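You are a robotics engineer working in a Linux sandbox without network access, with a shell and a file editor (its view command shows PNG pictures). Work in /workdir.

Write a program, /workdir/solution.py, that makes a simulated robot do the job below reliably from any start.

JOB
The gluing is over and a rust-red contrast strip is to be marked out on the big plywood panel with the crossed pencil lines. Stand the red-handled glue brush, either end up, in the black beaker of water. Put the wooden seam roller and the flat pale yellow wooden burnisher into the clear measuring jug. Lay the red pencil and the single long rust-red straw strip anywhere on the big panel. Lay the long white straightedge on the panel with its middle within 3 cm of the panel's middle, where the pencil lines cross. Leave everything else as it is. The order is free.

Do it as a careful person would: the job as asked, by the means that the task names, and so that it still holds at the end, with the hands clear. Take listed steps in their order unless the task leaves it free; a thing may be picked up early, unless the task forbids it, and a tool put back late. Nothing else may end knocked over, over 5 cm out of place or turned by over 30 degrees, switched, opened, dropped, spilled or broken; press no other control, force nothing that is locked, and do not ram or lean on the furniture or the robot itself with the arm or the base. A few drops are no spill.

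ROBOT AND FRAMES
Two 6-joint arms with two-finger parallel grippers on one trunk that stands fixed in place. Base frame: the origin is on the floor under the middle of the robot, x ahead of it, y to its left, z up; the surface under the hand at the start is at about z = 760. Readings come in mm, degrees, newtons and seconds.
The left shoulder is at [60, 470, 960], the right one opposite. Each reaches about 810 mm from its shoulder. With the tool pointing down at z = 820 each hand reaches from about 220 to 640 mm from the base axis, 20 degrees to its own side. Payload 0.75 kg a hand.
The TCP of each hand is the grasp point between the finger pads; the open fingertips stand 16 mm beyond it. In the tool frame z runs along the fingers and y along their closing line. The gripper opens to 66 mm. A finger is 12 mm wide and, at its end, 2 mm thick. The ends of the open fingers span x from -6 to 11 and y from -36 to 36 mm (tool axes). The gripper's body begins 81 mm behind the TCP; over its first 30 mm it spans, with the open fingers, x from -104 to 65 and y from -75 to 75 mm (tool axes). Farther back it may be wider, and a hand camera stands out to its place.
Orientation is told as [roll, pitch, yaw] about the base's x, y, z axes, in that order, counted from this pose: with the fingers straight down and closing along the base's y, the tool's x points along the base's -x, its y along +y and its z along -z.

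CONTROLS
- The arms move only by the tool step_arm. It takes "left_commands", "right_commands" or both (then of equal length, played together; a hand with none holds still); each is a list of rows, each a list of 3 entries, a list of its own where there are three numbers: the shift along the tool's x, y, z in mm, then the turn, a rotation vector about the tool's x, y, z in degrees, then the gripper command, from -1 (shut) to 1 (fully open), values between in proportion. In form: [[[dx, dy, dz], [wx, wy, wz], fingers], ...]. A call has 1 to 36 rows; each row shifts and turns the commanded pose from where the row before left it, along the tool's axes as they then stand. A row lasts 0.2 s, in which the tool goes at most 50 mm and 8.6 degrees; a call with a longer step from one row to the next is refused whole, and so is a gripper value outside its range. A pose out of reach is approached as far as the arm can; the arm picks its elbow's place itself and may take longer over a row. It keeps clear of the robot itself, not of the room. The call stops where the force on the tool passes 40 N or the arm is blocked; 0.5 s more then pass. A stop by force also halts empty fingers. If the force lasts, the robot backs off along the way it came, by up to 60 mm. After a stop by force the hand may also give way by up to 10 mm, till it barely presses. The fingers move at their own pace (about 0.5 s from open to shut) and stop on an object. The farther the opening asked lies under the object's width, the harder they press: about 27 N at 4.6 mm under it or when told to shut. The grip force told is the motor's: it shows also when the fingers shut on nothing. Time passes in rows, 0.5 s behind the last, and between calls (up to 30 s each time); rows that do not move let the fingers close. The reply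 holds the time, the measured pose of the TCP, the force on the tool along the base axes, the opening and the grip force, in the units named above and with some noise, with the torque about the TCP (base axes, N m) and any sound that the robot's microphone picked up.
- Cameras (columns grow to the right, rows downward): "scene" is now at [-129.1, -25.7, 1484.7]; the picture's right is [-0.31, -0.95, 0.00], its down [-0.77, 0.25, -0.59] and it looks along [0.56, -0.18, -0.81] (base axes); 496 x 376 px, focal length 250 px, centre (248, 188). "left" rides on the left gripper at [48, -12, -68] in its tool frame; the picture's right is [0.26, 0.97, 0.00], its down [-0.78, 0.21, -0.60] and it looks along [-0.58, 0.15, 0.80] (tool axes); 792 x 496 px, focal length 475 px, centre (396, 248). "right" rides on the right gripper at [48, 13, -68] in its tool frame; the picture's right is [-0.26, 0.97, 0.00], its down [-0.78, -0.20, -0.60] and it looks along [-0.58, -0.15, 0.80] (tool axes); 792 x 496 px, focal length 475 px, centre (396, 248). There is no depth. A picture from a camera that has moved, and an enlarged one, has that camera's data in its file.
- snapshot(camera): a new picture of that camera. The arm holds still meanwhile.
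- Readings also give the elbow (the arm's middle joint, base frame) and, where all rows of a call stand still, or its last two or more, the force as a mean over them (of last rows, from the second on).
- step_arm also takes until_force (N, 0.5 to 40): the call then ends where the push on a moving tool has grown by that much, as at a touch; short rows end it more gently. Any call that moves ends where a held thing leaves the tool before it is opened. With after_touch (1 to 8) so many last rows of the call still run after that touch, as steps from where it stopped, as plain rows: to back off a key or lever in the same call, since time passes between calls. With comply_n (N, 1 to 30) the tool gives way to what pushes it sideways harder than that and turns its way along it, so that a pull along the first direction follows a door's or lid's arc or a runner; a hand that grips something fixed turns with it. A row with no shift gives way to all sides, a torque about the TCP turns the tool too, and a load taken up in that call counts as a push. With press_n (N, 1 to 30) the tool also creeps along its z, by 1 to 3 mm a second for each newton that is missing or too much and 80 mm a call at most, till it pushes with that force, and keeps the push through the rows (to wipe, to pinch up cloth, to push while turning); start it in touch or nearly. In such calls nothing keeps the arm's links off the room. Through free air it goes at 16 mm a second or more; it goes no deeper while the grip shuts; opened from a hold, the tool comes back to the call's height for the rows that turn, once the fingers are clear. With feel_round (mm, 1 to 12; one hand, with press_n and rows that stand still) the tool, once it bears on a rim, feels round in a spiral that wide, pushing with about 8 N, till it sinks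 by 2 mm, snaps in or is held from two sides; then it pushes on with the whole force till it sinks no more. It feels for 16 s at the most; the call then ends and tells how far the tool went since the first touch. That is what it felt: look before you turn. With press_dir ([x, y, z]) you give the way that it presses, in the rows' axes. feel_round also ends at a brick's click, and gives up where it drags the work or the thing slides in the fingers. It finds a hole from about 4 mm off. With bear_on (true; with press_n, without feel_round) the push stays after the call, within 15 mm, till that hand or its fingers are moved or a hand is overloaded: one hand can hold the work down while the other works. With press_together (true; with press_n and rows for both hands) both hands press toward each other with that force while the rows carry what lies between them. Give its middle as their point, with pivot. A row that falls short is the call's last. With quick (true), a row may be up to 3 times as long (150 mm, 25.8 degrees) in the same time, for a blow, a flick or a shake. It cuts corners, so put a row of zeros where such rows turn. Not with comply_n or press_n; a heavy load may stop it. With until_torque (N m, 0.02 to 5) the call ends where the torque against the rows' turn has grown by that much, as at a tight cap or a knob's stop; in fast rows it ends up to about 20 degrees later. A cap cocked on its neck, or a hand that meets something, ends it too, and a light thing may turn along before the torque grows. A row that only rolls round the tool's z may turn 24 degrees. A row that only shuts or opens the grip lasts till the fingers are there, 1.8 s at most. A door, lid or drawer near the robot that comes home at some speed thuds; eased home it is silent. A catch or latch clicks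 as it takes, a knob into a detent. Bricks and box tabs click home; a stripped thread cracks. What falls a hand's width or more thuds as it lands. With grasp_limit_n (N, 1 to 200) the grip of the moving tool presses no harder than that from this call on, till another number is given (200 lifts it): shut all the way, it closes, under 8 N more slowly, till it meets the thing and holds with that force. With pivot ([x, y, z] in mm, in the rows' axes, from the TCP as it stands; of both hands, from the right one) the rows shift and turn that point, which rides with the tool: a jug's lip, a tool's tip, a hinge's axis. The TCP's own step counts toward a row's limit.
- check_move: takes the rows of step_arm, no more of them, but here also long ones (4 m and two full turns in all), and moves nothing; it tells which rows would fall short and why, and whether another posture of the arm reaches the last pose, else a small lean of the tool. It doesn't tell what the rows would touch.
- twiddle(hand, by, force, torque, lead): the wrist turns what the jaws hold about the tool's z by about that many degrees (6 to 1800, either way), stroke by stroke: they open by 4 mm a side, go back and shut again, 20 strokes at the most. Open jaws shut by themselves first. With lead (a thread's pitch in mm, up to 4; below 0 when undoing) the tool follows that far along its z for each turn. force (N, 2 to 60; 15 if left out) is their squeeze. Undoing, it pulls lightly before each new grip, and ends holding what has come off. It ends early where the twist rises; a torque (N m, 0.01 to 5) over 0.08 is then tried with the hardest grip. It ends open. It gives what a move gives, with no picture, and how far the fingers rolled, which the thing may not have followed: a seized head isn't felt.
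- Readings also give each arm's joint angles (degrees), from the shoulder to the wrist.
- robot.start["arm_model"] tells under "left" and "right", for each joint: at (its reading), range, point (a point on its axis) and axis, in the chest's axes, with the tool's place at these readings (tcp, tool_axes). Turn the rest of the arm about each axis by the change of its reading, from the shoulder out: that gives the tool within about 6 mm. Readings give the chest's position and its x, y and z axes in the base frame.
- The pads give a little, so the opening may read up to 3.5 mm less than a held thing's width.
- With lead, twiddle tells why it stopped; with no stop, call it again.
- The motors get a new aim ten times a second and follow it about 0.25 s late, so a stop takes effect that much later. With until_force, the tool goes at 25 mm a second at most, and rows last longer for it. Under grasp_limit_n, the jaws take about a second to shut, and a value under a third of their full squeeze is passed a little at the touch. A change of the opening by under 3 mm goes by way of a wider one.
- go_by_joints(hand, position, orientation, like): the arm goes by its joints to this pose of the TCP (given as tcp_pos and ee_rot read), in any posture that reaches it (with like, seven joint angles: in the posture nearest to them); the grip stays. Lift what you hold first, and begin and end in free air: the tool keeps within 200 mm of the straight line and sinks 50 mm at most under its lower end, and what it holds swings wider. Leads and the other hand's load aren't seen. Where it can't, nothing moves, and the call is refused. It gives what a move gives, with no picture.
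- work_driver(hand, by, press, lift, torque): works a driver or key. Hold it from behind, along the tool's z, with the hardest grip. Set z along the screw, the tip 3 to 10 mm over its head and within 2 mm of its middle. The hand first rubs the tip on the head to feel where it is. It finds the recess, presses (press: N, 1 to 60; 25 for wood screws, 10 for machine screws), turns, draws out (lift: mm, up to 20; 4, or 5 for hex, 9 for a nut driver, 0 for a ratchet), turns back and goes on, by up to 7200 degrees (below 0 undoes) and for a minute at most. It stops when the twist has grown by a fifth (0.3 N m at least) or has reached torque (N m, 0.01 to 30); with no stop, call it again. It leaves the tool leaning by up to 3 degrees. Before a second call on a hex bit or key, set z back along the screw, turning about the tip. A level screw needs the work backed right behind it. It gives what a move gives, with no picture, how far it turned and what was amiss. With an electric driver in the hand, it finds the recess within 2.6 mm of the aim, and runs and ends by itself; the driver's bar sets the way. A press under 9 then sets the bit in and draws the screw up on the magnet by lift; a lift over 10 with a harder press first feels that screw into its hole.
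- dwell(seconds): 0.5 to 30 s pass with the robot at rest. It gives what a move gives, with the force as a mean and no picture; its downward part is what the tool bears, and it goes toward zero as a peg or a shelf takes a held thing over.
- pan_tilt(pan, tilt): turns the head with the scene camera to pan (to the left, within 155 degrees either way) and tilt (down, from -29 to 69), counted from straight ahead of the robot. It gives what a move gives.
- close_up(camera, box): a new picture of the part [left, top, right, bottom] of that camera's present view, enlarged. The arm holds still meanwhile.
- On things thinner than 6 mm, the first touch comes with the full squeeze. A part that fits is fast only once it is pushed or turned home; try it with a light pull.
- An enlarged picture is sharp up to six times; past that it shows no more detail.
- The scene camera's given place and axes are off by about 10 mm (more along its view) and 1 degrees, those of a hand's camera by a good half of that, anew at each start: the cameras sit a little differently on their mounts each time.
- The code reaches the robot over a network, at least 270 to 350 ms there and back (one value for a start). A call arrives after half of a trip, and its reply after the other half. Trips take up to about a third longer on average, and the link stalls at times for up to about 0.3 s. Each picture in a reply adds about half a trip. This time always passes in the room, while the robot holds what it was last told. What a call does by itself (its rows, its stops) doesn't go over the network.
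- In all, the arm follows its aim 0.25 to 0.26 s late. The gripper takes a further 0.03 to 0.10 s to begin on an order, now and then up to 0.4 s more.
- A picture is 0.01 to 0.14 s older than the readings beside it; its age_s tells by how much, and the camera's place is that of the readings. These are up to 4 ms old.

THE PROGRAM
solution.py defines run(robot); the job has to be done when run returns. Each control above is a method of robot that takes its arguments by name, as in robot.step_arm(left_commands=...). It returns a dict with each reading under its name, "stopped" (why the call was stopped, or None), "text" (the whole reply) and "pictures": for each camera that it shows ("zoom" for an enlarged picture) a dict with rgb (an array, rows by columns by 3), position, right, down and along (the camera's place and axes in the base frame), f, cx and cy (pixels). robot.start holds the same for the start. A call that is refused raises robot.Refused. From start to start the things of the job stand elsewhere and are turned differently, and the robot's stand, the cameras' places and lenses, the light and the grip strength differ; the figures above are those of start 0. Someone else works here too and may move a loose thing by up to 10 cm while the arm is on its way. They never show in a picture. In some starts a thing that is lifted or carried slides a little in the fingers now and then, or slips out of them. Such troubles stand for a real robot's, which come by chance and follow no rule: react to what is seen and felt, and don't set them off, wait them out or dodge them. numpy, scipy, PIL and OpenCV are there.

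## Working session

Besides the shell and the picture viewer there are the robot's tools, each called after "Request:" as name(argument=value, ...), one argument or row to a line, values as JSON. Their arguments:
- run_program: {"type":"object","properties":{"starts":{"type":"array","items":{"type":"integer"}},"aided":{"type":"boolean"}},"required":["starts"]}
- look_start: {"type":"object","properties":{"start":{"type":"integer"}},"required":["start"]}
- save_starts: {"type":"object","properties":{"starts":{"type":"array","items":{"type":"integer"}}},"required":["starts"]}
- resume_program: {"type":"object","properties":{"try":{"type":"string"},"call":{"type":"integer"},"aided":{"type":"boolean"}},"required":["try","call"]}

Start 0 reads:
time: 0.0
left_tcp_pos: [300.1, 470.0, 1142.1]
left_ee_rot: [0.0, 0.4, -0.1]
left_ft_force: [-0.2, 0.0, -0.6]
left_wrist_torque: [0.03, -0.04, 0.02]
left_opening: 66.0
left_finger_force: 0.1
left_joint angles: [-0.1, -20.2, 0.0, 94.8, 0.0, 105.9, -0.2]
left_elbow: [10.8, 471.4, 1260.8]
right_tcp_pos: [328.5, -311.9, 1145.6]
right_ee_rot: [-0.3, 0.4, -0.1]
right_ft_force: [0.3, 0.6, -0.9]
right_wrist_torque: [0.01, -0.05, 0.03]
right_opening: 66.3
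right_finger_force: 0.0
right_joint angles: [30.6, -6.7, 0.0, 81.1, -0.1, 106.1, 30.5]
right_elbow: [82.7, -458.8, 1268.3]
chest position: [-0.0, -0.1, 960.1]
chest axes: [[1.0, 0.0, 0.0], [0.0, 1.0, 0.0], [0.0, 0.0, 1.0]]
head pan, tilt: [-18.3, 54.0]
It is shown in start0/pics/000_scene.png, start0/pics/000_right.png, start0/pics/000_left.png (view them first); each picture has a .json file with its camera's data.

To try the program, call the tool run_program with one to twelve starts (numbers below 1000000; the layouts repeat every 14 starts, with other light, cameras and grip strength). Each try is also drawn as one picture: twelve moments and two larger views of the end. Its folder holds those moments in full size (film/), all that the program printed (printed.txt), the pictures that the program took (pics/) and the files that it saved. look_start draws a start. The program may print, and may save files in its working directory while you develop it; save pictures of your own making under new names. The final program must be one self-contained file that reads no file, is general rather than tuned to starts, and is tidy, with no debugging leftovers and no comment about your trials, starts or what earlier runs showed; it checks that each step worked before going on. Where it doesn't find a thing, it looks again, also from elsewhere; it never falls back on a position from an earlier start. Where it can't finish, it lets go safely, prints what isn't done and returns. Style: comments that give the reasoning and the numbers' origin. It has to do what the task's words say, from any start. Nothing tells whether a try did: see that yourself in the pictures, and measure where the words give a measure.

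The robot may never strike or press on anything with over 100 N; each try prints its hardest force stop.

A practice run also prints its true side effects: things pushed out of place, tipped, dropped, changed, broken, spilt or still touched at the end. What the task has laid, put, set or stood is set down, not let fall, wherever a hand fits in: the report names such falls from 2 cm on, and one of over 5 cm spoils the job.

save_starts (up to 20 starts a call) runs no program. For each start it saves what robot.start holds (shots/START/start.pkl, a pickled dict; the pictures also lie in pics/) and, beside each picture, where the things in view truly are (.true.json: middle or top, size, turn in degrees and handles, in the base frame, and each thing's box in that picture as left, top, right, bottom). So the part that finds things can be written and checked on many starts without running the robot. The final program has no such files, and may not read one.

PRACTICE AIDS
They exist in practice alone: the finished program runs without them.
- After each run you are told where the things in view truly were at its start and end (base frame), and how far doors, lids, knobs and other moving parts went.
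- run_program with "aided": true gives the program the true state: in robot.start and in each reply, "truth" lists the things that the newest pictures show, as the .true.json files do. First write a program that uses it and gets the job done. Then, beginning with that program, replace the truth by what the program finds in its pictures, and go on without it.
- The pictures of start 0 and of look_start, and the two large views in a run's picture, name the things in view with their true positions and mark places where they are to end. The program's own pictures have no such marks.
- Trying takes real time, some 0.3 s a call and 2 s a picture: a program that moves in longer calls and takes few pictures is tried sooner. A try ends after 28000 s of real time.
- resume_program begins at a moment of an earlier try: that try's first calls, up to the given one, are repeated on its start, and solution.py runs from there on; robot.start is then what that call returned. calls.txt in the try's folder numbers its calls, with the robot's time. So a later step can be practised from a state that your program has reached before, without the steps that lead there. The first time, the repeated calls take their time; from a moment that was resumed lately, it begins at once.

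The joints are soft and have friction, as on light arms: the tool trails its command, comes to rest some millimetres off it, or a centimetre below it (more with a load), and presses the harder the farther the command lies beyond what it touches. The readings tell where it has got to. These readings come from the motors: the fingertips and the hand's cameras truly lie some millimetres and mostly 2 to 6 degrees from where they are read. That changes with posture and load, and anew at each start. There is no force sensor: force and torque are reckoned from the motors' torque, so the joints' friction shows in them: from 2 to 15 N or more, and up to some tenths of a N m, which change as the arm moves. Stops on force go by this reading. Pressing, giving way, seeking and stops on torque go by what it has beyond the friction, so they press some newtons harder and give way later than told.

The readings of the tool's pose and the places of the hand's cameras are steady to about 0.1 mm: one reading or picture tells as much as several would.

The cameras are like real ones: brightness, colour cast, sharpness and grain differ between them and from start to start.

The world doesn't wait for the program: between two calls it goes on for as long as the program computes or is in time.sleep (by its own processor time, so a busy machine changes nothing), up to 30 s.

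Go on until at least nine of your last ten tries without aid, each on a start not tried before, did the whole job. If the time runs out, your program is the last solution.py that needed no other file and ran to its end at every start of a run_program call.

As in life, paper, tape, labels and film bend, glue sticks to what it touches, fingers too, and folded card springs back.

```bash
cd /workdir && ls -laR . | head -50 && nproc && free -g && python3 -c "import cv2, scipy, numpy; print(cv2.__version__, scipy.__version__, numpy.__version__)"; pip list 2>/dev/null
```

```text
.:
total 16
drwxr-xr-x  4 agent agent 4096 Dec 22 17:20 .
drwxr-xr-x 22 root  root  4096 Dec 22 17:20 ..
drwxr-xr-x  2 agent agent 4096 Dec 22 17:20 pics
drwxr-xr-x  3 agent agent 4096 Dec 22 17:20 start0

./pics:
total 8
drwxr-xr-x 2 agent agent 4096 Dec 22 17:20 .
drwxr-xr-x 4 agent agent 4096 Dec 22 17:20 ..

./start0:
total 12
drwxr-xr-x 3 agent agent 4096 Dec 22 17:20 .
drwxr-xr-x 4 agent agent 4096 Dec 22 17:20 ..
drwxr-xr-x 2 agent agent 4096 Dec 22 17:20 pics

./start0/pics:
total 1304
drwxr-xr-x 2 agent agent   4096 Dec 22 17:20 .
drwxr-xr-x 3 agent agent   4096 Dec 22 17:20 ..
-rw-r--r-- 1 agent agent    193 Jan  1  1970 000_left.json
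-rw-r--r-- 1 agent agent 545974 Jan  1  1970 000_left.png
-rw-r--r-- 1 agent agent    198 Jan  1  1970 000_right.json
-rw-r--r-- 1 agent agent 488567 Jan  1  1970 000_right.png
-rw-r--r-- 1 agent agent    197 Jan  1  1970 000_scene.json
-rw-r--r-- 1 agent agent 272154 Jan  1  1970 000_scene.png
2
               total        used        free      shared  buff/cache   available
Mem:               3           0           3           0           0           3
Swap:              0           0           0
4.12.0 1.16.1 2.3.5
```

View /workdir/start0/pics/000_scene.png

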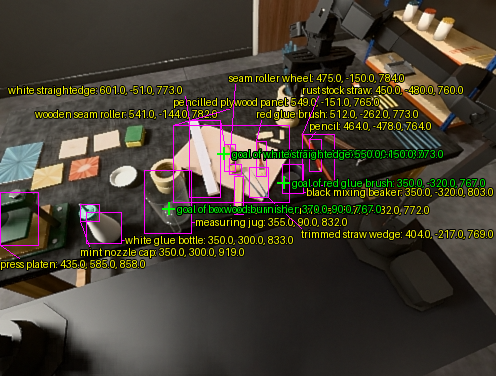

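View /workdir/start0/pics/000_right.png

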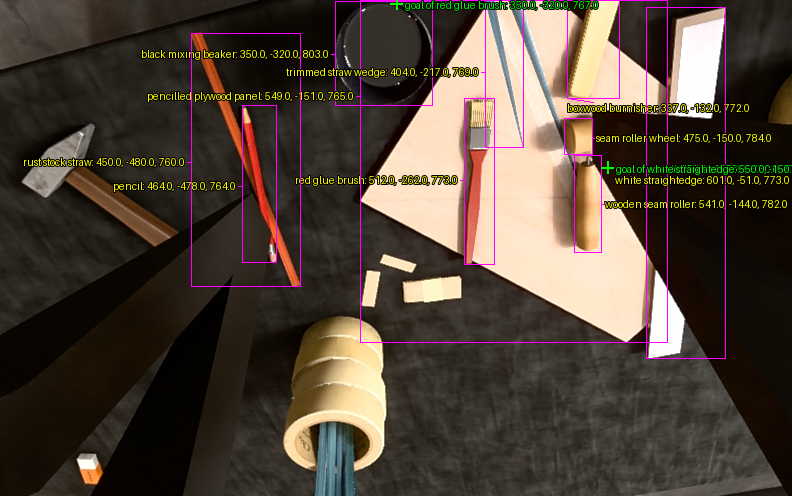

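View /workdir/start0/pics/000_left.png

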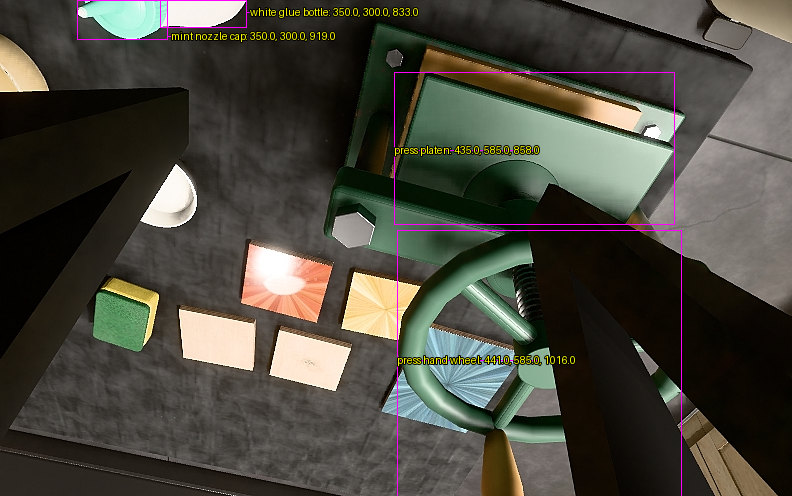

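Request:
save_starts(
  starts=[0,1,2,3,4,5,6,7,8,9,10,11,12,13,14,15,16,17,18,19],
)

```text
shots/0: start.pkl, pics/000_scene.true.json, pics/000_right.true.json, pics/000_left.true.json
shots/1: start.pkl, pics/000_scene.true.json, pics/000_right.true.json, pics/000_left.true.json
shots/2: start.pkl, pics/000_scene.true.json, pics/000_right.true.json, pics/000_left.true.json
shots/3: start.pkl, pics/000_scene.true.json, pics/000_right.true.json, pics/000_left.true.json
shots/4: start.pkl, pics/000_scene.true.json, pics/000_right.true.json, pics/000_left.true.json
shots/5: start.pkl, pics/000_scene.true.json, pics/000_right.true.json, pics/000_left.true.json
shots/6: start.pkl, pics/000_scene.true.json, pics/000_right.true.json, pics/000_left.true.json
shots/7: start.pkl, pics/000_scene.true.json, pics/000_right.true.json, pics/000_left.true.json
shots/8: start.pkl, pics/000_scene.true.json, pics/000_right.true.json, pics/000_left.true.json
shots/9: start.pkl, pics/000_scene.true.json, pics/000_right.true.json, pics/000_left.true.json
shots/10: start.pkl, pics/000_scene.true.json, pics/000_right.true.json, pics/000_left.true.json
shots/11: start.pkl, pics/000_scene.true.json, pics/000_right.true.json, pics/000_left.true.json
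shots/12: start.pkl, pics/000_scene.true.json, pics/000_right.true.json, pics/000_left.true.json
shots/13: start.pkl, pics/000_scene.true.json, pics/000_right.true.json, pics/000_left.true.json
shots/14: start.pkl, pics/000_scene.true.json, pics/000_right.true.json, pics/000_left.true.json
shots/15: start.pkl, pics/000_scene.true.json, pics/000_right.true.json, pics/000_left.true.json
shots/16: start.pkl, pics/000_scene.true.json, pics/000_right.true.json, pics/000_left.true.json
shots/17: start.pkl, pics/000_scene.true.json, pics/000_right.true.json, pics/000_left.true.json
shots/18: start.pkl, pics/000_scene.true.json, pics/000_right.true.json, pics/000_left.true.json
shots/19: start.pkl, pics/000_scene.true.json, pics/000_right.true.json, pics/000_left.true.json
```

```bash
cd /workdir && cat start0/pics/*.json; which python3 gcc; python3 --version; python3 -c "import matplotlib" ; python3 -c "import sklearn"; python3 -c "import torch"; python3 -c "import skimage"; python3 -c "import numba"
```

```text
{"position": [251.8, 457.0, 1210.5], "right": [-0.2547, 0.967, 0.0008], "down": [0.78, 0.2049, 0.5914], "along": [0.5717, 0.1512, -0.8064], "f": 474.9, "cx": 396.0, "cy": 248.0, "age_s": 0.034}{"position": [280.9, -298.4, 1212.6], "right": [0.2567, 0.9665, -0.0075], "down": [0.7792, -0.2023, 0.5931], "along": [0.5717, -0.1582, -0.805], "f": 474.9, "cx": 396.0, "cy": 248.0, "age_s": 0.044}{"position": [-129.1, -25.7, 1484.7], "right": [-0.3141, -0.9494, 0.0], "down": [-0.7677, 0.254, -0.5883], "along": [0.5585, -0.1848, -0.8087], "f": 249.7, "cx": 248.0, "cy": 188.0, "age_s": 0.021}/bin/python3
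Python 3.13.15which: no gcc in (/usr/local/sbin:/usr/local/bin:/usr/sbin:/usr/bin:/sbin:/bin)
Traceback (most recent call last):
  File "<string>", line 1, in <module>
    import matplotlib
ModuleNotFoundError: No module named 'matplotlib'
Traceback (most recent call last):
  File "<string>", line 1, in <module>
    import sklearn
ModuleNotFoundError: No module named 'sklearn'
Traceback (most recent call last):
  File "<string>", line 1, in <module>
    import torch
ModuleNotFoundError: No module named 'torch'
Traceback (most recent call last):
  File "<string>", line 1, in <module>
    import skimage
ModuleNotFoundError: No module named 'skimage'
Traceback (most recent call last):
  File "<string>", line 1, in <module>
    import numba
ModuleNotFoundError: No module named 'numba'
```

```bash
cd /workdir && ls shots/0 shots/0/pics; python3 -c "
import pickle, numpy as np, pprint
s=pickle.load(open('shots/0/start.pkl','rb'))
for k,v in s.items():
    if k=='pictures':
        for c,p in v.items(): print(c,{a:(b if a!='rgb' else b.shape) for a,b in p.items()})
    else: print(k, v)
"; cat shots/0/pics/000_scene.true.json
```

```text
shots/0:
pics
start.pkl

shots/0/pics:
000_left.json
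000_left.png
000_left.true.json
000_right.json
000_right.png
000_right.true.json
000_scene.json
000_scene.png
000_scene.true.json
stopped None
text time: 0.0
left_tcp_pos: [300.1, 470.0, 1142.1]
left_ee_rot: [0.0, 0.4, -0.1]
left_ft_force: [-0.2, 0.0, -0.6]
left_wrist_torque: [0.03, -0.04, 0.02]
left_opening: 66.0
left_finger_force: 0.1
left_joint angles: [-0.1, -20.2, 0.0, 94.8, 0.0, 105.9, -0.2]
left_elbow: [10.8, 471.4, 1260.8]
right_tcp_pos: [328.5, -311.9, 1145.6]
right_ee_rot: [-0.3, 0.4, -0.1]
right_ft_force: [0.3, 0.6, -0.9]
right_wrist_torque: [0.01, -0.05, 0.03]
right_opening: 66.3
right_finger_force: 0.0
right_joint angles: [30.6, -6.7, 0.0, 81.1, -0.1, 106.1, 30.5]
right_elbow: [82.7, -458.8, 1268.3]
chest position: [-0.0, -0.1, 960.1]
chest axes: [[1.0, 0.0, 0.0], [0.0, 1.0, 0.0], [0.0, 0.0, 1.0]]
head pan, tilt: [-18.3, 54.0]
time 0.0
left_tcp_pos [300.1, 470.0, 1142.1]
left_ee_rot [0.0, 0.4, -0.1]
left_ft_force [-0.2, 0.0, -0.6]
left_wrist_torque [0.03, -0.04, 0.02]
left_opening 66.0
left_finger_force 0.1
left_joint angles [-0.1, -20.2, 0.0, 94.8, 0.0, 105.9, -0.2]
left_elbow [10.8, 471.4, 1260.8]
right_tcp_pos [328.5, -311.9, 1145.6]
right_ee_rot [-0.3, 0.4, -0.1]
right_ft_force [0.3, 0.6, -0.9]
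right_wrist_torque [0.01, -0.05, 0.03]
right_opening 66.3
right_finger_force 0.0
right_joint angles [30.6, -6.7, 0.0, 81.1, -0.1, 106.1, 30.5]
right_elbow [82.7, -458.8, 1268.3]
chest position [-0.0, -0.1, 960.1]
chest axes [[1.0, 0.0, 0.0], [0.0, 1.0, 0.0], [0.0, 0.0, 1.0]]
head pan, tilt [-18.3, 54.0]
scene {'position': array([-129.1,  -25.7, 1484.7]), 'right': array([-0.3141, -0.9494,  0.    ]), 'down': array([-0.7677,  0.254 , -0.5883]), 'along': array([ 0.5585, -0.1848, -0.8087]), 'f': 249.7, 'cx': 248.0, 'cy': 188.0, 'age_s': 0.021, 'rgb': (376, 496, 3)}
right {'position': array([ 280.9, -298.4, 1212.6]), 'right': array([ 0.2567,  0.9665, -0.0075]), 'down': array([ 0.7792, -0.2023,  0.5931]), 'along': array([ 0.5717, -0.1582, -0.805 ]), 'f': 474.9, 'cx': 396.0, 'cy': 248.0, 'age_s': 0.044, 'rgb': (496, 792, 3)}
left {'position': array([ 251.8,  457. , 1210.5]), 'right': array([-2.547e-01,  9.670e-01,  8.000e-04]), 'down': array([0.78  , 0.2049, 0.5914]), 'along': array([ 0.5717,  0.1512, -0.8064]), 'f': 474.9, 'cx': 396.0, 'cy': 248.0, 'age_s': 0.034, 'rgb': (496, 792, 3)}
arm_model {'left': {'at': [-0.09, -20.2, 0.0, 94.77, 0.04, 105.88, -0.22], 'range': [[-175.0, 175.0], [-104.0, 70.0], [0.0, 0.0], [2.0, 178.0], [-175.0, 175.0], [-105.0, 126.0], [-175.0, 175.0]], 'point': [[60.0, 470.0, -48.1], [60.0, 470.0, 0.0], [60.0, 470.0, 0.0], [12.3, 469.9, 302.1], [205.1, 470.2, 355.3], [301.5, 470.4, 381.9], [300.7, 470.3, 277.2]], 'axis': [[0.0, 0.0, -1.0], [-0.0015, 1.0, 0.0], [0.0, 0.0, 0.0], [-0.0015, 1.0, 0.0], [-0.964, -0.0015, -0.266], [-0.0014, 1.0, -0.0007], [0.0079, 0.0007, 1.0]], 'slides': [False, False, False, False, False, False, False], 'tcp': [300.0, 470.2, 182.2], 'tool_axes': [[-1.0, 0.0017, 0.0071], [0.0017, 1.0, -0.0007], [-0.0071, -0.0007, -1.0]]}, 'right':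 {'at': [30.55, -6.67, 0.0, 81.13, -0.07, 106.08, 30.55], 'range': [[-175.0, 175.0], [-104.0, 70.0], [0.0, 0.0], [2.0, 178.0], [-175.0, 175.0], [-105.0, 126.0], [-175.0, 175.0]], 'point': [[60.0, -470.0, -48.0], [60.0, -470.0, 0.0], [60.0, -470.0, 0.0], [80.9, -457.6, 304.9], [246.9, -359.7, 358.5], [329.8, -310.7, 385.3], [329.0, -311.3, 280.5]], 'axis': [[0.0, 0.0, 1.0], [-0.5083, 0.8612, 0.0], [0.0, 0.0, 0.0], [-0.5083, 0.8612, 0.0], [0.8297, 0.4898, 0.2679], [-0.508, 0.8613, -0.0012], [-0.0076, -0.0059, -1.0]], 'slides': [False, False, False, False, False, False, False], 'tcp': [328.4, -311.9, 185.5], 'tool_axes': [[-1.0, 0.0011, 0.0068], [0.001, 1.0, -0.0059], [-0.0068, -0.0059, -1.0]]}}
{"time_s": 0.0, "things": [{"name": "red glue brush", "centre": [512.0, -262.0, 773.0], "size": [181.0, 21.0, 8.0], "yaw": 168.0, "tilt": 0, "foot_top_z": [769.0, 777.0], "box": [256, 141, 266, 176]}, {"name": "black mixing beaker", "centre": [350.0, -320.0, 803.0], "size": [72.0, 70.0, 85.0], "yaw": 90.0, "tilt": 0, "foot_top_z": [760.0, 845.0], "box": [282, 164, 303, 193]}, {"name": "wooden seam roller", "centre": [541.0, -144.0, 782.0], "size": [38.0, 137.0, 26.0], "yaw": 90.0, "tilt": 1, "foot_top_z": [768.0, 796.0], "box": [224, 144, 235, 171]}, {"name": "measuring jug", "centre": [355.0, 90.0, 832.0], "size": [173.0, 120.0, 145.0], "yaw": 180.0, "tilt": 0, "foot_top_z": [760.0, 905.0], "handles": [[275.0, 90.0, 840.0]], "box": [144, 170, 191, 233]}, {"name": "boxwood burnisher", "centre": [367.0, -132.0, 772.0], "size": [151.0, 26.0, 9.0], "yaw": 160.0, "tilt": 6, "foot_top_z": [759.0, 784.0], "box": [234, 176, 243, 214]}, {"name": "pencil", "centre": [464.0, -478.0, 764.0], "size": [172.0, 8.0, 8.0], "yaw": 168.0, "tilt": 4, "foot_top_z": [760.0, 768.0], "box": [309, 139, 321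, 171]}, {"name": "pencilled plywood panel", "centre": [549.0, -151.0, 765.0], "size": [250.0, 402.0, 9.0], "yaw": 135.0, "tilt": 0, "foot_top_z": [760.0, 769.0], "box": [173, 125, 289, 202]}, {"name": "rust stock straw", "centre": [450.0, -480.0, 760.0], "corners": [[310.0, -473.0, 760.0], [310.0, -482.0, 760.0], [590.0, -488.0, 761.0], [590.0, -479.0, 762.0]], "top_z": 762.0, "own_corners": [[590.0, -479.0, 762.0], [310.0, -473.0, 760.0], [310.0, -482.0, 760.0], [590.0, -488.0, 761.0]], "lies_open": 1.0, "box": [302, 134, 334, 185]}, {"name": "white straightedge", "centre": [601.0, -51.0, 773.0], "size": [40.0, 418.0, 8.0], "yaw": 90.0, "tilt": 0, "foot_top_z": [769.0, 777.0], "box": [189, 120, 220, 197]}, {"name": "press hand wheel", "centre": [441.0, 585.0, 1016.0], "moves": "turns", "axis": [0.0, 0.0, -1.0], "pivot": [435.0, 585.0, 1022.0], "now": 0.0, "shut_open": [0.0, 2088.0]}, {"name": "mint nozzle cap", "centre": [350.0, 300.0, 919.0], "size": [42.0, 42.0, 52.0], "yaw": 90.0, "tilt": 0, "foot_top_z": [893.0, 945.0], "box": [80, 204, 99, 221]}, {"name": "press platen", "centre": [435.0, 585.0, 858.0], "moves": "slides", "axis": [0.0, 0.0, -1.0], "now": 0.0, "shut_open": [0.0, 58.0], "box": [0, 192, 38, 245]}, {"name": "white glue bottle", "centre": [350.0, 300.0, 833.0], "size": [71.0, 71.0, 146.0], "yaw": 90.0, "tilt": 0, "foot_top_z": [760.0, 906.0], "box": [86, 212, 121, 243]}, {"name": "trimmed straw wedge", "centre": [404.0, -217.0, 769.0], "corners": [[329.0, -222.0, 769.0], [330.0, -231.0, 769.0], [478.0, -208.0, 769.0], [478.0, -207.0, 769.0]], "top_z": 769.0, "own_corners": [[478.0, -207.0, 769.0], [329.0, -222.0, 769.0], [330.0, -231.0, 769.0], [478.0, -208.0, 769.0]], "lies_open": 1.0, "box": [249, 167, 268, 197]}, {"name": "seam roller wheel", "centre":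 [475.0, -150.0, 784.0], "moves": "turns", "axis": [0.0, 1.0, 0.0], "pivot": [475.0, -150.0, 784.0], "now": -2.9, "shut_open": [0.0, 360.0], "box": [229, 164, 241, 174]}]}
```

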